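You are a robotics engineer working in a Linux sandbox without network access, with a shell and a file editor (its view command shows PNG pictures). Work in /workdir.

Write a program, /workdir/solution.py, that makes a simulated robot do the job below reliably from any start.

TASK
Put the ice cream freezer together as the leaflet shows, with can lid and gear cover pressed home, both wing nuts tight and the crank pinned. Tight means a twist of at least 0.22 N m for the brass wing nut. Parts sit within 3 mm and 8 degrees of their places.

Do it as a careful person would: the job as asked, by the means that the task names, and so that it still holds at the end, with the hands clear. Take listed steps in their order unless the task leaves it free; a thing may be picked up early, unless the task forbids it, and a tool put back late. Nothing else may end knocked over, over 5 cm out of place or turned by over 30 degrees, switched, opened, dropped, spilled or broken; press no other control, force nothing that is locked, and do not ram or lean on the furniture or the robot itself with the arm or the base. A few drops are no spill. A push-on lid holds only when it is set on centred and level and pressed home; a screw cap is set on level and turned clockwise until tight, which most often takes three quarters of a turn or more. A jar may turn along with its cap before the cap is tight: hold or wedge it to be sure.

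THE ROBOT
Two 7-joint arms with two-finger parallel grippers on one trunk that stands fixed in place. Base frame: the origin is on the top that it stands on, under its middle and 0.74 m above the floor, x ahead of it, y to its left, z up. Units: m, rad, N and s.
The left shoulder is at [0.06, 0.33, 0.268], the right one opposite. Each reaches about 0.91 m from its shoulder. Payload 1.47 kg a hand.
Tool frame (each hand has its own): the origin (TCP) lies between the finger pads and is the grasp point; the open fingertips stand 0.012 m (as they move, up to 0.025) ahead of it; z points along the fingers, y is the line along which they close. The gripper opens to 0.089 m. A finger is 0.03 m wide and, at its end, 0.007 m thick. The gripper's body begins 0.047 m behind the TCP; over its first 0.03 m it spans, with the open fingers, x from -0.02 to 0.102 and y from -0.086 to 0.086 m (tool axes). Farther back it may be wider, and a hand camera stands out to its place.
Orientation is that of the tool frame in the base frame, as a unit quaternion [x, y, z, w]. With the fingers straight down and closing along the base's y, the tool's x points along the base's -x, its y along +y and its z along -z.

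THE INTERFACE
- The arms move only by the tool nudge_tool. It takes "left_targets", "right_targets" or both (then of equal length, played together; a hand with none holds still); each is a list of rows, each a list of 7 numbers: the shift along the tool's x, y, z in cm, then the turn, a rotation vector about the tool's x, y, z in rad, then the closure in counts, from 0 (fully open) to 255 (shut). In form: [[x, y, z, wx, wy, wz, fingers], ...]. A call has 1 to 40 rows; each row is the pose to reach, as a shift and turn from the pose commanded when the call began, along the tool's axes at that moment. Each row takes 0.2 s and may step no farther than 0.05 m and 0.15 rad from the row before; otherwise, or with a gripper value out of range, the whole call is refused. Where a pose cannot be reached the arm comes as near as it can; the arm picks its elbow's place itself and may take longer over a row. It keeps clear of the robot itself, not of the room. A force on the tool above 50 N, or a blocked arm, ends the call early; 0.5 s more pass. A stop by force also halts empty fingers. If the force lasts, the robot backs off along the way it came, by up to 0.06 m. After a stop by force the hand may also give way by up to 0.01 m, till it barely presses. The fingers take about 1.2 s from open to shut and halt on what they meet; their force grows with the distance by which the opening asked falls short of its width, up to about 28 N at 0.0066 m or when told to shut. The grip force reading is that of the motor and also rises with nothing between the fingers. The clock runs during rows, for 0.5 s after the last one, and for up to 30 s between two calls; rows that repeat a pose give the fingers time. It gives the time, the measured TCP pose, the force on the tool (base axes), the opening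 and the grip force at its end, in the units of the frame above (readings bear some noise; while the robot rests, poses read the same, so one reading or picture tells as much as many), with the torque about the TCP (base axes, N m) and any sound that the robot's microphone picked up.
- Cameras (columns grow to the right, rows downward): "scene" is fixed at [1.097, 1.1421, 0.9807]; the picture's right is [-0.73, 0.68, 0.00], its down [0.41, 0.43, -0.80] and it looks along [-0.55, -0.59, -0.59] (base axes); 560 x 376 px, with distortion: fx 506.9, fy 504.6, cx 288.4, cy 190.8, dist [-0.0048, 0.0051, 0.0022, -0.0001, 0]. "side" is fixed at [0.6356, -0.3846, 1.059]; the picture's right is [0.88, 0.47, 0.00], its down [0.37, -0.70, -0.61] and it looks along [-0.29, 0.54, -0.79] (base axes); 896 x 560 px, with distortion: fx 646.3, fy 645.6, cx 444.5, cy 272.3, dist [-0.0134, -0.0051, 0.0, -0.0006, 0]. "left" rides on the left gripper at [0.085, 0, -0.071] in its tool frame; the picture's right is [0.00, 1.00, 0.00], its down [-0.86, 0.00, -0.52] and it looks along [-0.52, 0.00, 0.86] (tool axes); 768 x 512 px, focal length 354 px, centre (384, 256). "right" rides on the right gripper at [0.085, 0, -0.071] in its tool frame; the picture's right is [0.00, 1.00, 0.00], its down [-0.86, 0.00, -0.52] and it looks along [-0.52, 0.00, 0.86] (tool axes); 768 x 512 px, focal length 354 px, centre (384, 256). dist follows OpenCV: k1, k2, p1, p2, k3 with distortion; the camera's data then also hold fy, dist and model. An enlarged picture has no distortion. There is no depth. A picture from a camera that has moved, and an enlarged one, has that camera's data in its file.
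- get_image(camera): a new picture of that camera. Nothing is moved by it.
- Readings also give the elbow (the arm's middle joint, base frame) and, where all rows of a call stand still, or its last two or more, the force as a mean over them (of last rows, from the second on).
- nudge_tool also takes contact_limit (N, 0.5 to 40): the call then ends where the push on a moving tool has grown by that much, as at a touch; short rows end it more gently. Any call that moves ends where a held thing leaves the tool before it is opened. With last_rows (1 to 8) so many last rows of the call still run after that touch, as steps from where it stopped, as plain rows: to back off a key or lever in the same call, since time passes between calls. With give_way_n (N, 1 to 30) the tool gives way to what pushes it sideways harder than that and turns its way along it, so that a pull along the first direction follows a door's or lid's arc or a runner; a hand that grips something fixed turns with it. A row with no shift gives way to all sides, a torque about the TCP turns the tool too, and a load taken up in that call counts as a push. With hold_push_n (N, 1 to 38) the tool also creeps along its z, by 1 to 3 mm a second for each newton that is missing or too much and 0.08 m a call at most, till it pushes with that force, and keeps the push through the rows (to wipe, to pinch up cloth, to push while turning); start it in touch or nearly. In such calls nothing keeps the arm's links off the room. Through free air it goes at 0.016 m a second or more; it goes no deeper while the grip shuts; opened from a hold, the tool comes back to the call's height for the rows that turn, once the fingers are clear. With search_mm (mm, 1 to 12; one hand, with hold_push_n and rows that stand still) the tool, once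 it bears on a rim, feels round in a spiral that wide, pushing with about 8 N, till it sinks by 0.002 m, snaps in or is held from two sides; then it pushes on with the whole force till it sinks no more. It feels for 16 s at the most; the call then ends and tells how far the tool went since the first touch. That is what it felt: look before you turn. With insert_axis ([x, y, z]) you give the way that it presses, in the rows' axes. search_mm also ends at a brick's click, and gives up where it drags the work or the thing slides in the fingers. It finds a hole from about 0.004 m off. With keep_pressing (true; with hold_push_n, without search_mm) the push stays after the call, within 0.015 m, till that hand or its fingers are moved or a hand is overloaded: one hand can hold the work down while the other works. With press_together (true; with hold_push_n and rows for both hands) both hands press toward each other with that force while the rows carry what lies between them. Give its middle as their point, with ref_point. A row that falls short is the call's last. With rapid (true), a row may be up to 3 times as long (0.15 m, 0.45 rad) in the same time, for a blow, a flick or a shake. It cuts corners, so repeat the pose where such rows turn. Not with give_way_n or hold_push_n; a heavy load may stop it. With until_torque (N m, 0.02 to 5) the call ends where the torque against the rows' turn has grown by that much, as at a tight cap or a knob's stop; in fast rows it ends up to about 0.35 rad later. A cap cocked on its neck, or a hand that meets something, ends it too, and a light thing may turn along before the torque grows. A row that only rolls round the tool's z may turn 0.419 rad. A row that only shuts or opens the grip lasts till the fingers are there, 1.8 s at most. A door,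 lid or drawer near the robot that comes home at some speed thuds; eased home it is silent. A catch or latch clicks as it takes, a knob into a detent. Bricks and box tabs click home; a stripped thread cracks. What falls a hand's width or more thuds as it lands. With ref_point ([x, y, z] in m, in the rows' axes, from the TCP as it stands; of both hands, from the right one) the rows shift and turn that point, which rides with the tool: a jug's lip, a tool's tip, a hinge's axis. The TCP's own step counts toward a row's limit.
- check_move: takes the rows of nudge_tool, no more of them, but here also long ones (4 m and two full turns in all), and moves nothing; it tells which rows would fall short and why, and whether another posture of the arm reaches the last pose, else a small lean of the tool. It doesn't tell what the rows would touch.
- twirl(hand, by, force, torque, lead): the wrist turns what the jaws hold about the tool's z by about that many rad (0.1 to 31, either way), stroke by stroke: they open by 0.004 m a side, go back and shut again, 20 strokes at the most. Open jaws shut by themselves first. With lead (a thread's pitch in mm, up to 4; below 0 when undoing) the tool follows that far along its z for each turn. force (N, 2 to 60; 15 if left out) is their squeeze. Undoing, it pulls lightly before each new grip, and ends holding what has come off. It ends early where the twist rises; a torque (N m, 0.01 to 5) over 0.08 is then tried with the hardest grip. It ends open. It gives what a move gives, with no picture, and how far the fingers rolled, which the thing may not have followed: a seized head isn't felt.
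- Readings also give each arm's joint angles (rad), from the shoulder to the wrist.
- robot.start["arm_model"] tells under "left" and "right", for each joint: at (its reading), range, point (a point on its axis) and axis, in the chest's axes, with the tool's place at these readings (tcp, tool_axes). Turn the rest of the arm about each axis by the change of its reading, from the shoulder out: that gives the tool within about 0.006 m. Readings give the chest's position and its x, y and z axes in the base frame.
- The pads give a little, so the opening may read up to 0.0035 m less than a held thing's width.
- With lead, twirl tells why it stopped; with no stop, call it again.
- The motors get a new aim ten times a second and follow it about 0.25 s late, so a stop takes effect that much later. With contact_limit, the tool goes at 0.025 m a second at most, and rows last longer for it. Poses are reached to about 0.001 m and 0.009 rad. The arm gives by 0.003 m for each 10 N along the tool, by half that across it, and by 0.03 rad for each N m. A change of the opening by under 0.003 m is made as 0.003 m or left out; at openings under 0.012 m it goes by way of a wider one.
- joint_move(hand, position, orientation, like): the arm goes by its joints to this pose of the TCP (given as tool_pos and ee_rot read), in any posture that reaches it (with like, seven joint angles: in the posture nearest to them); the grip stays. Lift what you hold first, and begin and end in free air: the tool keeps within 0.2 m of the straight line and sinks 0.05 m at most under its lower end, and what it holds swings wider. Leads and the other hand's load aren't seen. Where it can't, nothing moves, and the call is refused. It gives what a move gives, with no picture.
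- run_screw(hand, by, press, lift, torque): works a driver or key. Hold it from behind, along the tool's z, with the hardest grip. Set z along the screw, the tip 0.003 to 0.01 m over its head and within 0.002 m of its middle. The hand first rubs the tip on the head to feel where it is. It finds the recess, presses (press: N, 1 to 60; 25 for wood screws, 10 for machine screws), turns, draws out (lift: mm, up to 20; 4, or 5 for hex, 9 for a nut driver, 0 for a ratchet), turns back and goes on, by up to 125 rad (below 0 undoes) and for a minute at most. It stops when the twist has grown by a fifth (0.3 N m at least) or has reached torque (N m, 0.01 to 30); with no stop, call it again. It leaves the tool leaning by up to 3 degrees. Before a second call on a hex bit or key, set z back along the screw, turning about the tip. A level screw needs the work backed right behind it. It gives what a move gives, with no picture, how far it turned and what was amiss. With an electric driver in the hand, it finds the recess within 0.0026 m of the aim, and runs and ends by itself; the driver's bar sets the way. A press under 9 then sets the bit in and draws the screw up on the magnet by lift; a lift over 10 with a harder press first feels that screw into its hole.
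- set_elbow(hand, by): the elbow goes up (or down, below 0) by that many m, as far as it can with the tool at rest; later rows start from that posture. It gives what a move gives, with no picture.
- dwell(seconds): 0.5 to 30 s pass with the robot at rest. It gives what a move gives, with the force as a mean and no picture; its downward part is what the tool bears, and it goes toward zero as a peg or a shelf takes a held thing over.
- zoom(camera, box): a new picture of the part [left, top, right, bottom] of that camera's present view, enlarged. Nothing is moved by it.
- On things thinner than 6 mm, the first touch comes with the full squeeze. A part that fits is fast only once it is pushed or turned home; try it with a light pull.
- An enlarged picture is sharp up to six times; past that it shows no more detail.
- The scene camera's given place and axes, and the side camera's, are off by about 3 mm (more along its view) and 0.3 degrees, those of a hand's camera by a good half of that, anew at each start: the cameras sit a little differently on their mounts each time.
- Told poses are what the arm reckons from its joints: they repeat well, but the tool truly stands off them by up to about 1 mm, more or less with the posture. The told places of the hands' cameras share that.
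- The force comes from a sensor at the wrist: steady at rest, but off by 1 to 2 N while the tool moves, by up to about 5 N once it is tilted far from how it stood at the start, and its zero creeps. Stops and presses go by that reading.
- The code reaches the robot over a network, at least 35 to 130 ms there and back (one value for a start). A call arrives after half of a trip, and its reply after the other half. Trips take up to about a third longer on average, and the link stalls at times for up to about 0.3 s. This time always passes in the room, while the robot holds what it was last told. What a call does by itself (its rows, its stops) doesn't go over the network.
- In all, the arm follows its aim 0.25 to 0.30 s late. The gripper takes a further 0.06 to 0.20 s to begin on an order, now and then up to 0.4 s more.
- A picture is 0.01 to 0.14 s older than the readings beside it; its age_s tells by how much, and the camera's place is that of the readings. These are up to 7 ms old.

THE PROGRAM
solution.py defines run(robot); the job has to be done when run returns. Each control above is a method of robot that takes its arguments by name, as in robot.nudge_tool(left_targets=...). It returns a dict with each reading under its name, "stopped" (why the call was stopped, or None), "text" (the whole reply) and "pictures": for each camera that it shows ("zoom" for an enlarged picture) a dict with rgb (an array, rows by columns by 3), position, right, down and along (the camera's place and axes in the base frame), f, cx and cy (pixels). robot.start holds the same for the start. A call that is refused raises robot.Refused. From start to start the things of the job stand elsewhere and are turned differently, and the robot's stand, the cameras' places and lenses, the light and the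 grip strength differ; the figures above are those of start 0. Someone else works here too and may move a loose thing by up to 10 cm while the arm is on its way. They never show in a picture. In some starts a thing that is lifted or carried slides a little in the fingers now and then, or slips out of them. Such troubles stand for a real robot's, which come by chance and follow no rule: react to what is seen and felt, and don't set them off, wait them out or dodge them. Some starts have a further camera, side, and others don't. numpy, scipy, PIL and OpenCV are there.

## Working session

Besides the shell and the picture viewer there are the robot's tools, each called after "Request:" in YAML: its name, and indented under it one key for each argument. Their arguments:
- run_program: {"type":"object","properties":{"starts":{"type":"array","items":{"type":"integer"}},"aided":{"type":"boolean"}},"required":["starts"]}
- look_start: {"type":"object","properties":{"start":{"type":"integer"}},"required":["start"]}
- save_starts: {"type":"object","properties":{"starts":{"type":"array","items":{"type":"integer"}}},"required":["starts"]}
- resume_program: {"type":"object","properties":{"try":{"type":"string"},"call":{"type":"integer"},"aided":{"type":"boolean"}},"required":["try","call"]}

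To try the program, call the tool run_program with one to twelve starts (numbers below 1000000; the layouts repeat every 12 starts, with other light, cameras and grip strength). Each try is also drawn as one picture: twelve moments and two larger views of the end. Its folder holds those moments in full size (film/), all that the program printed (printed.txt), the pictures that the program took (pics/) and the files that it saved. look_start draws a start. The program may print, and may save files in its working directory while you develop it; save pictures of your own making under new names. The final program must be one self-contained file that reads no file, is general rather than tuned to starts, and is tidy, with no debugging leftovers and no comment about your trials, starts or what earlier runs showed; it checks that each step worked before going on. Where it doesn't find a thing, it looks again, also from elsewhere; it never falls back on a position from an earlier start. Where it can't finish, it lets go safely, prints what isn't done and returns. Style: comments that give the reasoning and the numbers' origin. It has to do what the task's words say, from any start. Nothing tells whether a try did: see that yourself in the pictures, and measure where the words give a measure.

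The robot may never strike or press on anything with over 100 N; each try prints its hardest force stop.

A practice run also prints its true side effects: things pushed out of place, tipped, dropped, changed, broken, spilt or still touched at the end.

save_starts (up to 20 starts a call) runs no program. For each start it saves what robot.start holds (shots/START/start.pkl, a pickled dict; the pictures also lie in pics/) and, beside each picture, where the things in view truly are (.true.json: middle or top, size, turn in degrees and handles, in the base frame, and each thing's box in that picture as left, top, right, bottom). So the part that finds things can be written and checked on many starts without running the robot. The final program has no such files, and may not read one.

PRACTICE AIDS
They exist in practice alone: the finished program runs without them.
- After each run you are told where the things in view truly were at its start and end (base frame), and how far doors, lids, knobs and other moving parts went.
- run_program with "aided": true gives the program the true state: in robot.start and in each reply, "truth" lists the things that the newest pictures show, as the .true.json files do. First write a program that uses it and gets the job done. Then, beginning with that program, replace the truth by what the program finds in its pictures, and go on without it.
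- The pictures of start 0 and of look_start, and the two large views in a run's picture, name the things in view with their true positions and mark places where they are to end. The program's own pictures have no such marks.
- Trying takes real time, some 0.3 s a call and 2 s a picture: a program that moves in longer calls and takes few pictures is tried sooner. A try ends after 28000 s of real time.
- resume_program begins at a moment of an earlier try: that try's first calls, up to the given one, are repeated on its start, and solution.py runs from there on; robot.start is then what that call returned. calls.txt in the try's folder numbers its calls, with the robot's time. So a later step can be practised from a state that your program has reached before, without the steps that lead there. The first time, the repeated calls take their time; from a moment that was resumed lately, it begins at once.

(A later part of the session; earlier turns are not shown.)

View /workdir/runs/038_start0/pics/000_scene.png

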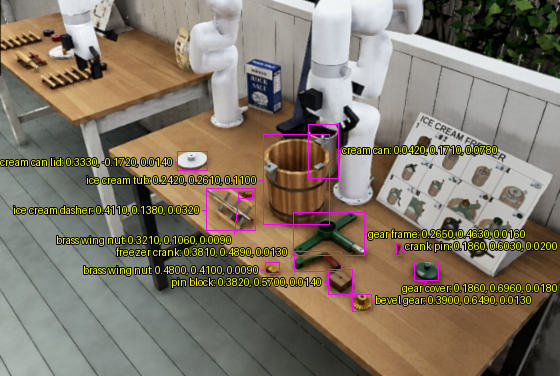

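```bash
cd /workdir && cat src/f_parts.py src/j_fit.py
```

```text
# ---------------------------------------------------------------------------
# How each part rests, how it may be held and where it belongs
# ---------------------------------------------------------------------------

def pointing(yaw, lean=0.0):
    """Fingers down, the camera on the side that yaw points to; lean swings the hand to that side."""
    return turn(EZ * yaw) @ turn(EY * lean) @ turn(EX * math.pi)


def at(x=0, y=0, z=0, about=EZ, by=0):
    """A pose from mm and degrees."""
    return move(x * MM, y * MM, z * MM) @ turn(about * by * DEG)


def turns(count):
    return [at(by=360 * k / count) for k in range(count)]


def lowest(name, T):
    """The height of a thing's lowest point at the pose T."""
    return apply(T, SHAPES[name].corners)[:, 2].min()


def proof(name):
    """The quality from which a fit is believed. Right ones reach 0.5 to 0.9, but wood stands out less on the table."""
    return .32 if name in ('tub', 'dasher') else .41


def resting(name, *poses):
    """The poses, each lowered onto the table."""
    return [move(z=-lowest(name, T)) @ T for T in poses]


def tipped(name, *angles):
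    """Rests of a round part with its axis so many degrees off upright and its x side up."""
    return resting(name, *(at(about=EY, by=-angle) for angle in angles))


def perches(name, level):
    """Poses of a part on something uneven at that height: each of its rests, and for a long part also aslant."""
    middle = SHAPES[name].middle
    slants = (0, -.25, .25, -.5, .5, -.8, .8) if name == 'dasher' else (0,)
    return [displaced(T, np.r_[level * EZ, slant * EY], apply(T, middle)) for T in PARTS[name].rests for slant in slants]


@dataclass(eq=False)
class Grip:
    pose: np.ndarray                # of the tool, in the part's frame
    width: float                    # of the part between the fingers
    spare: float                    # how much wider they open to take it
    final: bool                     # whether it can be fitted like this
    cost: float


def grips(point, yaw, leans, width, reach=0, shift=0, spare=16, final=False, cost=0.0):
    """Grips on point (a pose) from above, leaning toward yaw, with the camera on either side.

    The fingertips pass the point by reach, and their middle line passes it shift to the side (mm).
    """
    slide = move(shift * MM, 0, reach * MM - fingertip(width * MM))
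    return [Grip(point @ pointing(yaw * DEG, lean * DEG) @ slide @ roll, width * MM, spare * MM, final, cost)
            for lean in leans for roll in turns(2)]


def cornered(point, yaw, leans, width, depth, **more):
    """Leaning grips on something low: the lowest corner of the 30 mm wide pads lies depth under the point."""
    return [grip for lean in leans for grip in grips(point, yaw, [lean], width, depth * math.cos(lean * DEG),
                                                     depth * math.sin(lean * DEG) - 15 * np.sign(lean), **more)]


def hub(floor, width):
    """Grips on an upright round part, down to floor: straight to fit it, leaning to fetch it from a tight spot."""
    return (grips(at(z=floor), 0, [0], width, final=True)[:1]
            + cornered(at(z=floor + 7), 0, [25, 50], width, 7, cost=.5))


@dataclass
class Part:
    rests: list                     # poses in which it lies still on the table
    twins: list                     # turns that leave it as it is
    grips: list
    base: str = None                # the thing that it is fitted to
    seats: list = None              # where it may end, in the frame of that thing
    way_in: np.ndarray = None       # from its seat back to where it is clear of the others
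    entry: float = None             # how far before its seat it has to be in line
    marks: list = None              # groups of points on the base to aim by, one picture each
    threaded: bool = False          # whether it has to find the dasher's shaft first
    slack: float = .002             # how far short of its seat a light push may leave it
    rights: float = 0.0             # from what tilt (degrees) it safely falls back on its foot


def anyhow(x, y, z):
    """A seat in which the part may be turned any way."""
    return [at(x, y, z) @ T for T in turns(12)]


def circle(x, y, z, radius):
    return np.array([(at(x, y, z) @ T @ at(radius))[:3, 3] for T in turns(8)])


def stud(x):
    return np.r_[circle(x, 0, 220, 6), circle(x, 0, 211, 12)]


def nut(x):
    """It is turned by its hub, and stood up by its wing tips.

    It lies on the side of its hub, where it may roll until a wing touches, or on both wings.
    """
    sides = [at(about=EX, by=90), at(about=EX, by=119)]
    hands = grips(at(z=2.5), 0, [0], 18, final=True)[:1] + cornered(at(z=8), 0, [30], 18, 5.5, cost=.5)
    for side, depth in zip(sides, (8.5, 4.9)):
        hands += grips(at(z=17) @ inv(side), -90, [0], 47.5, depth, 6, spare=12)
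        hands += cornered(at(z=15.5) @ inv(side), -90, [70, 62], 47.5, depth, spare=12)
        hands += cornered(at(z=17) @ inv(side), -90, [25, -25, -60], 47.5, depth, spare=12, cost=.5)
    rests = UPRIGHT + resting('nut', *sides, sides[0] @ at(by=-17), sides[0] @ at(by=17))
    return Part(rests, turns(2), hands, 'tub', anyhow(x, 0, 209.7), .03 * EZ, .0097, [stud(x)], slack=.012, rights=28)


def lying_nut(name, T):
    return name in NUTS and abs(T[2, 2]) < .7 and lowest(name, T) < .004


def unrolled(name, T):
    """The pose from which grips on a thing at T are reckoned: on a nut that has rolled, the jaws stay level."""
    return T @ turn(EZ * -math.atan(T[2, 0] / T[2, 1])) if lying_nut(name, T) else T


RIM = .19               # the height of the tub's rim
TIGHT = .31             # N m: the 0.22 that are asked for, and what the reading may be off by
WINGS_CLEAR = .056      # the opening at which the fingers pass round a nut's wings
PRESSED, NUTS = ('lid', 'cover'), ('nut 1', 'nut 2')
UPRIGHT = [at()]
ROUND = turns(12)
HANDLE = at(0, 48, -80, EX, -90)
STUDS, CAN_RIM, HOUSING = [stud(-106), stud(106)], [circle(0, 0, 156, 48)], [circle(0, 0, 33, 30)]
SHAFT_END = circle(0, 0, 206, 6)
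SQUARE = [np.r_[circle(0, 127, 27, 9), circle(0, 112, 33, 9)]]
PARTS = {
    'tub': Part(UPRIGHT, [at()], [grip for yaw in (45, 67.5, 112.5, 135, 225, 247.5, 270, 292.5, 315)
                                  for grip in grips(at(by=yaw - 90) @ at(0, 87, 170, EX, -4), 0, [0], 10.5, spare=24)]),
    # The can is wider than the jaws open, so it is taken by its wall, or lying by a chord over its axis.
    'can': Part(tipped('can', 0, 90), ROUND, grips(at(0, 45.3, 132), 0, [0], 5.5, spare=20, final=True)
                + grips(at(0, 45.3, 140), 0, [-20, 20], 5.5, 8, spare=20, cost=1)
                + grips(at(z=72), 0, [90], 87.4, -20, spare=1.4, cost=3),
                'tub', anyhow(0, 0, 24), .205 * EZ, .18, STUDS),
    # The dasher is fitted by its shaft, with its blades in the camera's view, and shifted on the table by two of
    # its blades. The more the shaft runs across the pads, the less it swings between them.
    'dasher': Part(resting('dasher', at(about=EY, by=90) @ at(by=45)), turns(4),
                   [grips(at(z=184), 45, [lean], 8.5, 12, spare=20, final=True, cost=cost)[0]
                    for lean, cost in ((35, 5), (46, 1), (56, 0), (66, .5))]
                   + grips(at(z=85), 45, [65, 90, 115], 63.2, -12),
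                   'can', anyhow(0, 0, 4), .21 * EZ, .151, CAN_RIM),
    'lid': Part(UPRIGHT, ROUND, hub(14, 28), 'can', anyhow(0, 0, 146), .09 * EZ, .064, CAN_RIM, True, .005),
    # The frame weighs 4 N, with its middle 23 mm toward the tube. It would swing in a grip on the round housing,
    # and does on the tube unless the pads touch that over their whole width, which they do up to a lean of 12 degrees.
    'frame': Part(UPRIGHT, [at()], grips(at(0, 46, 12.5), 90, [0], 21.6, spare=8, final=True)
                  + grips(at(0, 46, 15), 90, [12], 21.6, spare=8, final=True, cost=2.5)
                  + [grip for x in (-47, 47) for grip in grips(at(x, 0, 1.5), 0, [0], 25.8, spare=12, final=True, cost=5)],
                  'tub', [at(z=200)], .06 * EZ, .034, STUDS, True),
    'nut 1': nut(-106),
    'nut 2': nut(106),
    # Only the thin first 11 mm of the fingers fit into the housing beside the gear's hub.
    # Gear and cover lie on rim and hub when they have fallen over, and are then taken across the rim.
    'gear': Part(tipped('gear', 0, 122), ROUND, hub(17.5, 20)[:1] + hub(8.5, 20)[1:] + grips(at(z=3), 0, [85, 105, 123], 45.2, 5),
                 'frame', anyhow(0, 0, 10), .05 * EZ, .024, HOUSING, True, rights=50),
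    'cover': Part(tipped('cover', 0, 138), ROUND, hub(19.5, 16.5) + grips(at(z=10), 0, [95, 115, 135], 60.2, 5),
                  'frame', anyhow(0, 0, 26), .03 * EZ, .006, HOUSING, slack=.003, rights=50),
    # The crank is stood up by its handle, so that its hub can then be taken by the sides. It is shifted by its arm.
    'crank': Part(resting('crank', at(about=EX, by=84.8), *(at(about=EY, by=87.5 * side) @ at(by=3 * side) for side in (1, -1))),
                  [at()], grips(at(), 90, [65], 23.7, 1, -3, final=True) + grips(at(), 90, [45], 23.7, -1, -4, final=True, cost=.5)
                  + [grip for yaw in (0, 180) for lean, reach, shift in ((45, 4, 6), (65, 4, 2), (90, 9, 0))
                     for grip in grips(HANDLE, yaw, [lean], 23, reach, shift)]
                  + [grip for side in (90, -90) for grip in cornered(at(0, 2.4, -42, EY, side), 0, [0, -30, 30], 6.6, 8)],
                  'frame', [at(0, 109.5, 20.3)], .052 * EY, .0355, SQUARE),
    # The fingertips have to stay above the crank's hub, 6 mm over the shaft. A pin that has
    # fallen over is hard to stand up again, so it is then fitted in the grip that takes it up.
    'pin': Part(tipped('pin', 0, 86), ROUND, grips(at(z=30.5), 0, [0], 12.2, final=True)[:1]
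                + cornered(at(z=35), 0, [22, 45], 12.2, 6, final=True, cost=1)
                + cornered(at(0, 0, 35, EY, 90), 180, [60, 48], 12.2, 4.8, final=True, cost=2)
                + cornered(at(0, 0, 31, EY, 90), 180, [0, -30], 12.2, 4.8),
                'frame', anyhow(0, 126.6, 4.2), .04 * EZ, .0221, SQUARE, slack=.004),
}
ORDER = [name for name in PARTS if name != 'tub']
PARTS['leaflet'], PARTS['block'] = Part(UPRIGHT, [at()], []), Part(UPRIGHT, turns(4), [])

# The order of the search, large things first so that they can be masked, and the least score
# of each: some two thirds of what it scores in plain view, and more than other things reach.
LEAST = {'tub': 1, 'can': 1.4, 'leaflet': .8, 'frame': 1.1, 'lid': 1.3, 'dasher': .85, 'crank': 1.1,
         'cover': 1.2, 'gear': 1.15, 'nut 1': .65, 'nut 2': .65, 'pin': .45, 'block': 1.45}

    # -- fitting -----------------------------------------------------------

    def line_up(self, arm, visit):
        """Bring the held part before its seat and measure both.

        Returns the seat, the way out of it and how far the dasher's shaft leans off that way.
        """
        part = PARTS[arm.held]
        relative = inv(self.places[part.base]) @ visit.tool @ inv(visit.grip.pose)
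        arm.travel(visit.posture)
        self.check_hold(arm)
        views = self.sight(arm, part.base, part.marks, [apply(self.places['dasher'], SHAFT_END)] if part.threaded else [])
        base, lean = self.places[part.base], np.zeros(3)
        seat = base @ relative
        if part.threaded:
            self.places['dasher'], _ = self.measure(arm, 'dasher', self.places['dasher'], views,
                                                    (.0007, .0007, .0005, .012, .012, .02), pivot=0 * EZ)
            lean = (apply(self.places['dasher'], SHAFT_END.mean(0)) - seat[:3, 3]) * (1, 1, 0)
        return seat, base[:3, :3] @ unit(part.way_in), lean

    def insert(self, arm, seat, way, lean):
        """Move the held part into its seat until it touches; returns how far it is short of it."""
        part = PARTS[arm.held]
        entry = part.entry

        def tool(short):
            # Once the shaft is 5 mm in the hole, the part draws it to the middle.
            return move(*way * short + lean * np.interp(entry - short, (.005, .012), (1, 0))) @ seat @ inv(arm.hold)

        def left():
            return way @ ((arm.pose @ arm.hold)[:3, 3] - seat[:3, 3])

        stopped = arm.glide(tool(entry + .012), step=.005, spin=.06, contact_limit=10)['stopped']
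        self.check_hold(arm)
        if stopped:
            return left()
        arm.glide(tool(entry + .004), step=.003, spin=.02)
        shorts = [entry + .004]
        while shorts[-1] > -.006:           # slowly wherever it may touch
            shorts.append(shorts[-1] - (.004 if .022 < shorts[-1] < entry - .018 else .0012))

        rows, felt = [tool(short) for short in shorts], False
        for _ in range(12):
            before = left()
            arm.play(rows, contact_limit=5)
            stuck = left() > before - .0003
            if stuck and not felt and left() > part.slack:      # it may be further in than it seems
                self.check_hold(arm)
            if left() < part.slack or (stuck and felt):
                break
            if stuck:                       # it stands on a rim, so the hand feels round for the hole
                felt = True
                arm.play([arm.aim] * 3, hold_push_n=7, search_mm=3, insert_axis=(-way @ arm.aim[:3, :3]).tolist())
            # A chamfer has pushed the hand aside; going on from there follows it.
            rows = line([arm.aim, move(*-way * (left() + .004)) @ arm.aim], .0012, 1)
        return left()

    def press(self, arm, snaps):
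        """Press a lid or cover home; returns whether it holds. Push fits take up to 35 N."""
        arm.play([arm.aim] * 15, hold_push_n=38)
        if self.snaps == snaps:             # the arm gives 0.3 mm a newton, so this adds some 7 N
            arm.play([arm.aim @ move(z=.002 * k / 4) for k in (1, 2, 3, 4, 4, 4)])
        arm.glide(arm.aim @ move(z=-.001))
        if self.snaps > snaps:
            return True
        # Unheard, it is tried with a pull that is less than the 5 N that may undo it.
        down = arm.pose
        arm.glide(down, step=.002)
        arm.glide(move(z=.004) @ down, step=.0005, contact_limit=3.5)
        holds = arm.force[2] < -3
        arm.glide(down, step=.001)
        return holds

    def stroke(self, arm, axis, sweep, step):
        """Turn the gripped nut clockwise by sweep about the upright through axis; returns whether it gets tight."""
        start, zero, done, easing = arm.aim, arm.read('ft_torque')[2], 0.0, 0

        def turned(T, angle):
            return displaced(T, np.r_[0, 0, 0, -angle * EZ], axis)

        # Rows may turn 0.419 rad if they only roll round the tool's z, and else 0.15 rad.
        step = step if start[2, 2] < -.9999 else min(step, .13)
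        while done < sweep - .05:
            before = arm.aim
            if easing:
                # On its seat the twist grows by some 1.2 N m a rad. Small steps keep the tub from turning along.
                twist = arm.play([turned(before, .035)] * 3)[f'{arm.side}_ft_torque'][2] - zero
                if twist > TIGHT:
                    return True
                easing -= twist < .1
            else:
                angles = np.linspace(done, sweep, int((sweep - done) / step) + 2)[1:]
                if not arm.play([turned(before, a - done) for a in angles], hold_push_n=3, until_torque=.1)['stopped']:
                    return False
                easing = 8
            done += max((heading(before[:3, 0]) - heading(arm.aim[:3, 0]) + 1) % (2 * math.pi) - 1, .02)
        return False

    def screw(self, arm, name):
        """Turn a nut down its stud until it is tight, by half turns that begin as the hand stands now."""
        shape, grip = SHAPES[name], PARTS[name].grips[0]
        posture, yaw, offset = arm.joints, heading(arm.aim[:3, 0]), np.zeros(3)
        gripped = bool(arm.held)
        if gripped:
            self.places[name], arm.held = arm.pose @ arm.hold, None
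        for _ in range(24):                 # it has 8 mm to go, at 0.7 mm a stroke
            nut, skip = self.places[name], 0.0
            axis = nut[:3, 3] + offset
            if not gripped:
                # The fingers close between the wings if these are within 25 degrees of straight.
                skip = (yaw - heading(nut[:3, 0]) + .42) % math.pi - .42
                skip = skip if skip > .42 else 0.0
                tool, goal = move(*axis) @ turn(EZ * yaw) @ grip.pose, posture
                for angle in np.linspace(0, skip, 8):
                    goal = arm.chain.solve(tool @ turn(EZ * angle), goal[None], 8)[0][0]
                arm.swing(arm.joints, goal)
                arm.jaws(0)
            before, short = arm.pose, self.off_seat(name, nut)[0]
            tight = self.stroke(arm, axis, math.pi - skip, .35 if short > .0025 else .12)
            if tight and short > .004:      # crossed on the thread: half a turn back frees it
                arm.glide(*(between(arm.aim, before, share) for share in (.5, 1)))
                tight = False
            pull = arm.force
            self.places[name] = displaced(nut, np.r_[0, 0, -.0005, rotvec(arm.pose @ inv(before)) * EZ], nut[:3, 3])
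            arm.jaws(WINGS_CLEAR)
            # A sideways pull at the stroke's end tells that the true axis lies that way, by some 0.1 mm a newton.
            offset, gripped = np.clip(offset + (pull - arm.force) * (1, 1, 0) * .0001, -.0015, .0015), False
            view = self.snap(arm, apply(self.places[name], shape.corners))
            for lag in (0, .45, -.45, .9):  # under a hard twist the hub slips in the fingers until the wings meet them
                nut, quality = self.measure(arm, name, self.places[name] @ turn(EZ * lag), [view],
                                            (.0005, .0005, .0012, .005, .005, .25))
                if quality > .4:
                    break
            else:
                raise Lost(name)
            self.places[name] = nut
            if tight:
                arm.glide(arm.aim @ move(z=-BACK))
                return
        raise Trouble(f'the {name} does not get tight')

    def rejoin(self, name):
        """Go on with a nut that is on its stud."""
        grip, planner = PARTS[name].grips[0], Planner(self, name)
        visit = best(planner.seat(arm, grip) for arm in self.arms)
        if visit is None:
            raise Trouble(f'no hand can reach the {name}')
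        arm = visit.arm
        self.park(arm.other)
        arm.jaws(WINGS_CLEAR)
        arm.travel(visit.posture)
        self.locate(arm, name)
        arm.glide(move(*self.places[name][:3, 3]) @ turn(EZ * heading(visit.tool[:3, 0])) @ grip.pose, step=.004, contact_limit=6)
        self.screw(arm, name)

    def mount(self, arm):
        """Fit the held part and let go of it; returns False if it has to be taken anew for that."""
        name, part = arm.held, PARTS[arm.held]
        for _ in range(3):
            grip = self.as_held(arm)
            visit = grip.final and Planner(self, name).seat(arm, grip)
            if not visit:
                return False
            self.failures.append((arm, visit.tool))         # until it has worked
            seat, way, lean = self.line_up(arm, visit)
            snaps = self.snaps
            short = self.insert(arm, seat, way, lean)
            if short < part.slack and (name not in PRESSED or self.press(arm, snaps)):
                self.failures.pop()
                if name in NUTS:
                    self.screw(arm, name)
                else:
                    self.release(arm, .006)
                return True
            print(f'the {name} does not go home; trying again')
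            arm.glide(move(*way * (norm(part.way_in) - short)) @ arm.aim, step=.004)
        return False

    def plan(self, name):
        """How to take a part and where to, if need be with the waiting arm's shoulder turned out of the way."""
        for swing in (0, -70, 90):
            self.choose_rests(swing * DEG)
            way = Planner(self, name).plan()
            if way:
                return way[1:]
        self.choose_rests()
        moved = self.dislodge(name)
        self.lost[name] = self.places.pop(name)             # either way it takes a fresh look
        raise (Trouble if moved else Impasse)(f'no hand can take the {name} to its place as it lies')

    def advance(self, name):
        """Bring a part on by one hop; returns whether it is fitted now."""
        self.find_lost(name, *self.assembly)
        arm, stop = next((arm for arm in self.arms if arm.held), None), None
        if arm is None:
            short, beside, askew = self.off_seat(name, self.places[name])
            if name in NUTS and short < PARTS[name].slack and beside < .003 and askew < 8 * DEG:
                self.rejoin(name)
                return self.seated(name)
            if name not in PRESSED and self.seated(name):
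                return True
            take, stop = self.plan(name)
            arm = take.arm
            self.park(arm.other)
            self.fetch(name, take)
            self.lift(arm)
        self.park(arm.other)
        if stop is not None or not self.mount(arm):
            self.lay(arm, stop)
            return False
        self.locate(arm, name)
        if not self.seated(name):           # one picture tells depth poorly, so two more come before it is taken off again
            for thing in (PARTS[name].base, name):
                self.examine(thing, [self.places[thing]])
        return self.seated(name)

    def install(self, name):
        patience = 24
        while patience > 0:
            patience -= 1
            try:
                if self.advance(name):
                    self.assembly.append(name)
                    return
            except Trouble as trouble:
                patience -= 8 * isinstance(trouble, Impasse)    # so that it is met three times at most
                self.recover(trouble)
        raise Trouble(f'the {name} cannot be fitted')

    def stand_clear(self):
        """Put down what is in a hand, and bring both arms to rest."""
        for arm in self.arms:
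            try:
                if arm.held:
                    self.lay(arm)
                self.park(arm)
            except Trouble as trouble:
                print(trouble)


def run(robot):
    job = Job(robot)
    try:
        job.survey()
        for name in ORDER:
            job.install(name)
            job.mind_tub()
        print('the freezer is put together')
    except Trouble as trouble:
        print(f'{trouble}; not fitted:', ', '.join(name for name in ORDER if name not in job.assembly))
    job.stand_clear()
```

Request:
run_program:
  starts: [67,68,70,71,72,73,74,75,76,77]

```text
start 67: the program ran to its end; ended at 1254 s after 750 calls; force stops 0; side effects: none; picture: runs/039_start67/film.png
truly, at the start (base frame, m): ice cream tub middle [0.27, 0.251, 0.11], turned 90.0 degrees; cream can middle [0.165, 0.066, 0.078], turned 6.0 degrees; ice cream dasher middle [0.377, 0.034, 0.032], turned -77.0 degrees; gear frame middle [0.266, 0.451, 0.016], turned 91.0 degrees; bevel gear middle [0.175, 0.64, 0.013], turned 49.0 degrees; freezer crank middle [0.401, 0.502, 0.013], turned 87.0 degrees; crank pin middle [0.473, 0.339, 0.02], turned -175.0 degrees; cream can lid middle [0.234, -0.084, 0.014], turned 75.0 degrees; brass wing nut middle [0.447, 0.209, 0.009], turned 6.0 degrees; brass wing nut middle [0.427, 0.262, 0.009], turned 28.0 degrees; gear cover middle [0.295, 0.648, 0.018], turned 112.0 degrees; pin block middle [0.382, 0.57, 0.014], turned 90.0 degrees
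truly, at the end (base frame, m): ice cream tub middle [0.272, 0.224, 0.11], turned 100.0 degrees; cream can middle [0.273, 0.223, 0.102], turned -15.0 degrees; ice cream dasher middle [0.273, 0.222, 0.131], turned -125.0 degrees; gear frame middle [0.264, 0.275, 0.216], turned 100.0 degrees; bevel gear middle [0.273, 0.223, 0.223], turned -63.0 degrees; freezer crank middle [0.249, 0.358, 0.18], turned 100.0 degrees; crank pin middle [0.252, 0.347, 0.225], turned -165.0 degrees; cream can lid middle [0.273, 0.223, 0.184], turned 86.0 degrees; brass wing nut middle [0.168, 0.205, 0.222], turned -103.0 degrees; brass wing nut middle [0.377, 0.241, 0.222], turned 166.0 degrees; gear cover middle [0.273, 0.223, 0.244], turned 2.0 degrees; leaflet middle [-0.011, 0.695, 0.133], turned 83.0 degrees; pin block middle [0.382, 0.57, 0.014], turned 90.0 degrees
the freezer is put together

start 68: the program ran to its end; ended at 1195 s after 694 calls; force stops 0; side effects: pressed on summer walls with the arm or base; picture: runs/039_start68/film.png
truly, at the start (base frame, m): ice cream tub middle [0.257, 0.237, 0.11], turned 87.0 degrees; cream can middle [0.204, 0.06, 0.078], turned -13.0 degrees; ice cream dasher middle [0.388, 0.01, 0.032], turned -74.0 degrees; gear frame middle [0.223, 0.467, 0.016], turned 88.0 degrees; bevel gear middle [0.273, 0.622, 0.013], turned -25.0 degrees; freezer crank middle [0.305, 0.49, 0.013], turned 79.0 degrees; crank pin middle [0.419, 0.265, 0.02], turned 90.0 degrees; cream can lid middle [0.108, -0.117, 0.014], turned -68.0 degrees; brass wing nut middle [0.419, 0.443, 0.009], turned 133.0 degrees; brass wing nut middle [0.462, 0.152, 0.009], turned 164.0 degrees; gear cover middle [0.179, 0.683, 0.018], turned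 -9.0 degrees; leaflet middle [-0.069, 0.62, 0.133], turned 103.0 degrees
truly, at the end (base frame, m): ice cream tub middle [0.267, 0.21, 0.11], turned 96.0 degrees; cream can middle [0.266, 0.208, 0.102], turned -35.0 degrees; ice cream dasher middle [0.267, 0.208, 0.131], turned -127.0 degrees; gear frame middle [0.262, 0.261, 0.216], turned 96.0 degrees; bevel gear middle [0.267, 0.208, 0.223], turned -108.0 degrees; freezer crank middle [0.252, 0.345, 0.18], turned 96.0 degrees; crank pin middle [0.254, 0.334, 0.225], turned 126.0 degrees; cream can lid middle [0.266, 0.208, 0.184], turned 1.0 degrees; brass wing nut middle [0.161, 0.198, 0.222], turned -156.0 degrees; brass wing nut middle [0.372, 0.22, 0.222], turned 172.0 degrees; gear cover middle [0.267, 0.209, 0.244], turned -121.0 degrees; pin block middle [0.382, 0.57, 0.014], turned 90.0 degrees
the left arm was stopped on its way: stopped (left hand): the arm was blocked (upper arm on something outside); the commanded pose is now the measured one; trying again
the left arm was stopped on its way: stopped (left hand): the arm was blocked (forearm on something outside); the commanded pose is now the measured one; trying again
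the freezer is put together

start 70: the program ran to its end; ended at 1243 s after 720 calls; force stops 0; side effects: none; picture: runs/039_start70/film.png
truly, at the start (base frame, m): ice cream tub middle [0.27, 0.251, 0.11], turned 90.0 degrees; cream can middle [0.153, 0.036, 0.078], turned 16.0 degrees; ice cream dasher middle [0.341, 0.009, 0.032], turned -109.0 degrees; gear frame middle [0.265, 0.463, 0.016], turned 90.0 degrees; bevel gear middle [0.204, 0.619, 0.013], turned -176.0 degrees; freezer crank middle [0.337, 0.496, 0.013], turned 95.0 degrees; crank pin middle [0.335, 0.642, 0.02], turned 142.0 degrees; cream can lid middle [0.19, -0.153, 0.014], turned -92.0 degrees; brass wing nut middle [0.429, 0.464, 0.009], turned 95.0 degrees; brass wing nut middle [0.435, 0.297, 0.009], turned 26.0 degrees; gear cover middle [0.076, 0.532, 0.018], turned 148.0 degrees; pin block middle [0.382, 0.57, 0.014], turned 90.0 degrees
truly, at the end (base frame, m): ice cream tub middle [0.284, 0.218, 0.11], turned 90.0 degrees; cream can middle [0.285, 0.217, 0.102], turned -15.0 degrees; ice cream dasher middle [0.285, 0.216, 0.131], turned 44.0 degrees; gear frame middle [0.284, 0.269, 0.216], turned 90.0 degrees; bevel gear middle [0.285, 0.216, 0.223], turned 98.0 degrees; freezer crank middle [0.284, 0.353, 0.18], turned 90.0 degrees; crank pin middle [0.284, 0.342, 0.225], turned 111.0 degrees; cream can lid middle [0.285, 0.217, 0.184], turned 54.0 degrees; brass wing nut middle [0.178, 0.216, 0.222], turned -164.0 degrees; brass wing nut middle [0.39, 0.217, 0.222], turned -14.0 degrees; gear cover middle [0.284, 0.216, 0.244], turned 119.0 degrees; pin block middle [0.382, 0.57, 0.014], turned 90.0 degrees
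the lid is not where it was; trying again
the freezer is put together

start 71: the program ran to its end; ended at 1417 s after 778 calls; force stops 0; side effects: none; picture: runs/039_start71/film.png
truly, at the start (base frame, m): ice cream tub middle [0.263, 0.248, 0.11], turned 86.0 degrees; cream can middle [0.267, 0.063, 0.078], turned 92.0 degrees; ice cream dasher middle [0.449, 0.109, 0.032], turned -86.0 degrees; gear frame middle [0.265, 0.463, 0.016], turned 90.0 degrees; bevel gear middle [0.131, 0.592, 0.013], turned -73.0 degrees; freezer crank middle [0.392, 0.475, 0.013], turned 79.0 degrees; crank pin middle [0.354, 0.674, 0.02], turned 173.0 degrees; cream can lid middle [0.289, -0.128, 0.014], turned -85.0 degrees; brass wing nut middle [0.068, 0.148, 0.009], turned 140.0 degrees; brass wing nut middle [0.457, 0.379, 0.009], turned -41.0 degrees; gear cover middle [0.282, 0.705, 0.018], turned 84.0 degrees; leaflet middle [-0.075, 0.661, 0.133], turned 91.0 degrees
truly, at the end (base frame, m): ice cream tub middle [0.295, 0.233, 0.11], turned 98.0 degrees; cream can middle [0.296, 0.231, 0.102], turned 103.0 degrees; ice cream dasher middle [0.296, 0.231, 0.131], turned 59.0 degrees; gear frame middle [0.288, 0.284, 0.216], turned 98.0 degrees; bevel gear middle [0.295, 0.232, 0.223], turned -119.0 degrees; freezer crank middle [0.277, 0.368, 0.18], turned 97.0 degrees; crank pin middle [0.279, 0.357, 0.225], turned 150.0 degrees; cream can lid middle [0.296, 0.231, 0.184], turned -48.0 degrees; brass wing nut middle [0.19, 0.218, 0.222], turned -97.0 degrees; brass wing nut middle [0.4, 0.246, 0.222], turned -22.0 degrees; gear cover middle [0.295, 0.232, 0.244], turned 2.0 degrees; pin block middle [0.382, 0.57, 0.014], turned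 90.0 degrees
the crank is not where it was; trying again
the freezer is put together

start 72: the program ran to its end; ended at 2191 s after 1250 calls; force stops 0; side effects: none; picture: runs/039_start72/film.png
truly, at the start (base frame, m): ice cream tub middle [0.242, 0.261, 0.11], turned 90.0 degrees; cream can middle [0.042, 0.171, 0.078], turned 103.0 degrees; ice cream dasher middle [0.411, 0.138, 0.032], turned -89.0 degrees; gear frame middle [0.265, 0.463, 0.016], turned 90.0 degrees; bevel gear middle [0.39, 0.649, 0.013], turned -170.0 degrees; freezer crank middle [0.381, 0.489, 0.013], turned 78.0 degrees; crank pin middle [0.186, 0.603, 0.02], turned 10.0 degrees; cream can lid middle [0.333, -0.172, 0.014], turned 166.0 degrees; brass wing nut middle [0.321, 0.106, 0.009], turned -39.0 degrees; brass wing nut middle [0.48, 0.41, 0.009], turned -79.0 degrees; gear cover middle [0.186, 0.696, 0.018], turned 83.0 degrees; pin block middle [0.382, 0.57, 0.014], turned 90.0 degrees
truly, at the end (base frame, m): ice cream tub middle [0.275, 0.261, 0.11], turned 107.0 degrees; cream can middle [0.276, 0.259, 0.102], turned 180.0 degrees; ice cream dasher middle [0.276, 0.259, 0.131], turned 63.0 degrees; gear frame middle [0.26, 0.31, 0.216], turned 107.0 degrees; bevel gear middle [0.275, 0.258, 0.223], turned 85.0 degrees; freezer crank middle [0.235, 0.391, 0.18], turned 107.0 degrees; crank pin middle [0.239, 0.381, 0.225], turned -4.0 degrees; cream can lid middle [0.276, 0.259, 0.184], turned -176.0 degrees; brass wing nut middle [0.377, 0.29, 0.222], turned 8.0 degrees; brass wing nut middle [0.174, 0.229, 0.222], turned -113.0 degrees; gear cover middle [0.275, 0.259, 0.244], turned -19.0 degrees; pin block middle [0.382, 0.57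, 0.014], turned 90.0 degrees
the crank is not where it was; trying again
the crank is not where it was; trying again
the crank is not where it was; trying again
the crank is not where it was; trying again
the crank is not where it was; trying again
the freezer is put together

start 73: the program ran to its end; ended at 1468 s after 830 calls; force stops 0; side effects: none; picture: runs/039_start73/film.png
truly, at the start (base frame, m): ice cream tub middle [0.251, 0.315, 0.11], turned 90.0 degrees; cream can middle [0.201, 0.135, 0.078], turned 95.0 degrees; ice cream dasher middle [0.348, 0.043, 0.032], turned -110.0 degrees; gear frame middle [0.215, 0.513, 0.016], turned 90.0 degrees; bevel gear middle [0.09, 0.683, 0.013], turned 26.0 degrees; freezer crank middle [0.383, 0.546, 0.013], turned 100.0 degrees; crank pin middle [0.175, 0.675, 0.02], turned -75.0 degrees; cream can lid middle [0.038, 0.156, 0.014], turned 78.0 degrees; brass wing nut middle [0.411, 0.23, 0.009], turned -115.0 degrees; brass wing nut middle [0.414, 0.444, 0.009], turned -165.0 degrees; gear cover middle [0.401, 0.724, 0.018], turned 91.0 degrees; leaflet middle [-0.121, 0.594, 0.133], turned 86.0 degrees
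truly, at the end (base frame, m): ice cream tub middle [0.312, 0.334, 0.11], turned 88.0 degrees; cream can middle [0.312, 0.334, 0.102], turned 29.0 degrees; ice cream dasher middle [0.312, 0.334, 0.131], turned 33.0 degrees; gear frame middle [0.314, 0.385, 0.216], turned 88.0 degrees; bevel gear middle [0.312, 0.333, 0.223], turned -66.0 degrees; freezer crank middle [0.316, 0.47, 0.18], turned 89.0 degrees; crank pin middle [0.316, 0.459, 0.225], turned -108.0 degrees; cream can lid middle [0.312, 0.334, 0.184], turned 15.0 degrees; brass wing nut middle [0.206, 0.336, 0.222], turned 45.0 degrees; brass wing nut middle [0.418, 0.33, 0.222], turned 161.0 degrees; gear cover middle [0.312, 0.332, 0.244], turned 31.0 degrees; pin block middle [0.332, 0.62, 0.014], turned 90.0 degrees
the nut 1 is not where it was; trying again
the nut 2 is not where it was; trying again
the freezer is put together

start 74: the program ran to its end; ended at 1190 s after 680 calls; force stops 0; side effects: none; picture: runs/039_start74/film.png
truly, at the start (base frame, m): ice cream tub middle [0.282, 0.267, 0.11], turned 91.0 degrees; cream can middle [0.205, 0.083, 0.078], turned -49.0 degrees; ice cream dasher middle [0.363, 0.016, 0.032], turned -92.0 degrees; gear frame middle [0.265, 0.463, 0.016], turned 90.0 degrees; bevel gear middle [0.452, 0.343, 0.013], turned -68.0 degrees; freezer crank middle [0.391, 0.509, 0.013], turned 97.0 degrees; crank pin middle [0.148, 0.633, 0.02], turned -37.0 degrees; cream can lid middle [0.214, -0.168, 0.014], turned 123.0 degrees; brass wing nut middle [0.428, 0.131, 0.009], turned -88.0 degrees; brass wing nut middle [0.487, 0.193, 0.009], turned 137.0 degrees; gear cover middle [0.399, 0.644, 0.018], turned -179.0 degrees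; leaflet middle [-0.041, 0.667, 0.133], turned 71.0 degrees
truly, at the end (base frame, m): ice cream tub middle [0.3, 0.233, 0.11], turned 90.0 degrees; cream can middle [0.301, 0.232, 0.102], turned -20.0 degrees; ice cream dasher middle [0.301, 0.232, 0.131], turned 75.0 degrees; gear frame middle [0.3, 0.285, 0.216], turned 90.0 degrees; bevel gear middle [0.301, 0.232, 0.223], turned -98.0 degrees; freezer crank middle [0.3, 0.369, 0.18], turned 90.0 degrees; crank pin middle [0.3, 0.358, 0.225], turned -67.0 degrees; cream can lid middle [0.301, 0.232, 0.184], turned -148.0 degrees; brass wing nut middle [0.194, 0.231, 0.222], turned -112.0 degrees; brass wing nut middle [0.406, 0.232, 0.222], turned -68.0 degrees; gear cover middle [0.3, 0.232, 0.244], turned 122.0 degrees; pin block middle [0.382, 0.57, 0.014], turned 90.0 degrees; leaflet middle [-0.041, 0.667, 0.133], turned 71.0 degrees
the freezer is put together

start 75: the program ran to its end; ended at 1304 s after 774 calls; force stops 0; side effects: none; picture: runs/039_start75/film.png
truly, at the start (base frame, m): ice cream tub middle [0.275, 0.259, 0.11], turned 86.0 degrees; cream can middle [0.239, 0.057, 0.078], turned 87.0 degrees; ice cream dasher middle [0.353, -0.011, 0.032], turned -98.0 degrees; gear frame middle [0.265, 0.463, 0.016], turned 90.0 degrees; bevel gear middle [0.105, 0.596, 0.013], turned -121.0 degrees; freezer crank middle [0.344, 0.477, 0.013], turned 105.0 degrees; crank pin middle [0.165, 0.572, 0.02], turned -59.0 degrees; cream can lid middle [0.213, -0.093, 0.014], turned -77.0 degrees; brass wing nut middle [0.461, 0.126, 0.009], turned 89.0 degrees; brass wing nut middle [0.458, 0.293, 0.009], turned -94.0 degrees; gear cover middle [0.219, 0.668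, 0.018], turned -160.0 degrees; leaflet middle [-0.06, 0.633, 0.133], turned 93.0 degrees
truly, at the end (base frame, m): ice cream tub middle [0.298, 0.236, 0.11], turned 88.0 degrees; cream can middle [0.298, 0.234, 0.102], turned 82.0 degrees; ice cream dasher middle [0.298, 0.234, 0.131], turned 72.0 degrees; gear frame middle [0.3, 0.287, 0.216], turned 88.0 degrees; bevel gear middle [0.299, 0.234, 0.223], turned 169.0 degrees; freezer crank middle [0.304, 0.371, 0.18], turned 88.0 degrees; crank pin middle [0.304, 0.36, 0.225], turned -91.0 degrees; cream can lid middle [0.298, 0.234, 0.184], turned 9.0 degrees; brass wing nut middle [0.192, 0.239, 0.222], turned 62.0 degrees; brass wing nut middle [0.404, 0.23, 0.222], turned -104.0 degrees; gear cover middle [0.298, 0.234, 0.244], turned 109.0 degrees; pin block middle [0.382, 0.57, 0.014], turned 90.0 degrees
the frame is not where it was; trying again
the freezer is put together

start 76: the program ran to its end; ended at 1488 s after 862 calls; force stops 0; side effects: none; picture: runs/039_start76/film.png
truly, at the start (base frame, m): ice cream tub middle [0.25, 0.247, 0.11], turned 87.0 degrees; cream can middle [0.052, 0.118, 0.078], turned 180.0 degrees; ice cream dasher middle [0.358, 0.017, 0.032], turned -92.0 degrees; gear frame middle [0.265, 0.463, 0.016], turned 90.0 degrees; bevel gear middle [0.085, 0.567, 0.013], turned -111.0 degrees; freezer crank middle [0.33, 0.496, 0.013], turned 81.0 degrees; crank pin middle [0.265, 0.645, 0.02], turned -178.0 degrees; cream can lid middle [0.24, -0.113, 0.014], turned -13.0 degrees; brass wing nut middle [0.426, 0.227, 0.009], turned 82.0 degrees; brass wing nut middle [0.463, 0.36, 0.009], turned -44.0 degrees; gear cover middle [0.46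, 0.479, 0.018], turned 141.0 degrees; leaflet middle [-0.08, 0.623, 0.133], turned 84.0 degrees
truly, at the end (base frame, m): ice cream tub middle [0.267, 0.213, 0.11], turned 97.0 degrees; cream can middle [0.267, 0.211, 0.102], turned 156.0 degrees; ice cream dasher middle [0.267, 0.212, 0.131], turned 52.0 degrees; gear frame middle [0.26, 0.265, 0.216], turned 97.0 degrees; bevel gear middle [0.268, 0.212, 0.223], turned 153.0 degrees; freezer crank middle [0.249, 0.348, 0.18], turned 97.0 degrees; crank pin middle [0.25, 0.337, 0.225], turned 127.0 degrees; cream can lid middle [0.267, 0.211, 0.184], turned 30.0 degrees; brass wing nut middle [0.162, 0.198, 0.222], turned -94.0 degrees; brass wing nut middle [0.372, 0.225, 0.222], turned -4.0 degrees; gear cover middle [0.267, 0.212, 0.244], turned 90.0 degrees; pin block middle [0.382, 0.57, 0.014], turned 90.0 degrees
the dasher is not where it was; trying again
the frame lies otherwise than was thought; trying again
the gear is not where it was; trying again
the crank is not where it was; trying again
the freezer is put together

start 77: the program ran to its end; ended at 1471 s after 854 calls; force stops 0; side effects: none; picture: runs/039_start77/film.png
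truly, at the start (base frame, m): ice cream tub middle [0.269, 0.263, 0.11], turned 88.0 degrees; cream can middle [0.16, 0.041, 0.078], turned 87.0 degrees; ice cream dasher middle [0.343, -0.035, 0.032], turned -95.0 degrees; gear frame middle [0.262, 0.461, 0.016], turned 90.0 degrees; bevel gear middle [0.107, 0.63, 0.013], turned 72.0 degrees; freezer crank middle [0.343, 0.492, 0.013], turned 99.0 degrees; crank pin middle [0.167, 0.585, 0.02], turned 32.0 degrees; cream can lid middle [0.15, -0.105, 0.014], turned -108.0 degrees; brass wing nut middle [0.442, 0.353, 0.009], turned -74.0 degrees; brass wing nut middle [0.355, 0.651, 0.009], turned 135.0 degrees; gear cover middle [0.235, 0.611, 0.018], turned 106.0 degrees; leaflet middle [-0.088, 0.607, 0.133], turned 86.0 degrees
truly, at the end (base frame, m): ice cream tub middle [0.279, 0.23, 0.11], turned 95.0 degrees; cream can middle [0.279, 0.228, 0.102], turned 122.0 degrees; ice cream dasher middle [0.279, 0.228, 0.131], turned -100.0 degrees; gear frame middle [0.274, 0.281, 0.216], turned 95.0 degrees; bevel gear middle [0.279, 0.228, 0.223], turned -32.0 degrees; freezer crank middle [0.268, 0.365, 0.18], turned 95.0 degrees; crank pin middle [0.269, 0.354, 0.225], turned 11.0 degrees; cream can lid middle [0.279, 0.228, 0.184], turned 17.0 degrees; brass wing nut middle [0.384, 0.237, 0.222], turned -13.0 degrees; brass wing nut middle [0.173, 0.22, 0.222], turned 19.0 degrees; gear cover middle [0.279, 0.228, 0.244], turned 50.0 degrees; pin block middle [0.382, 0.57, 0.014], turned 90.0 degrees
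the dasher does not go home; trying again
the dasher does not go home; trying again
the dasher does not go home; trying again
the freezer is put together
```

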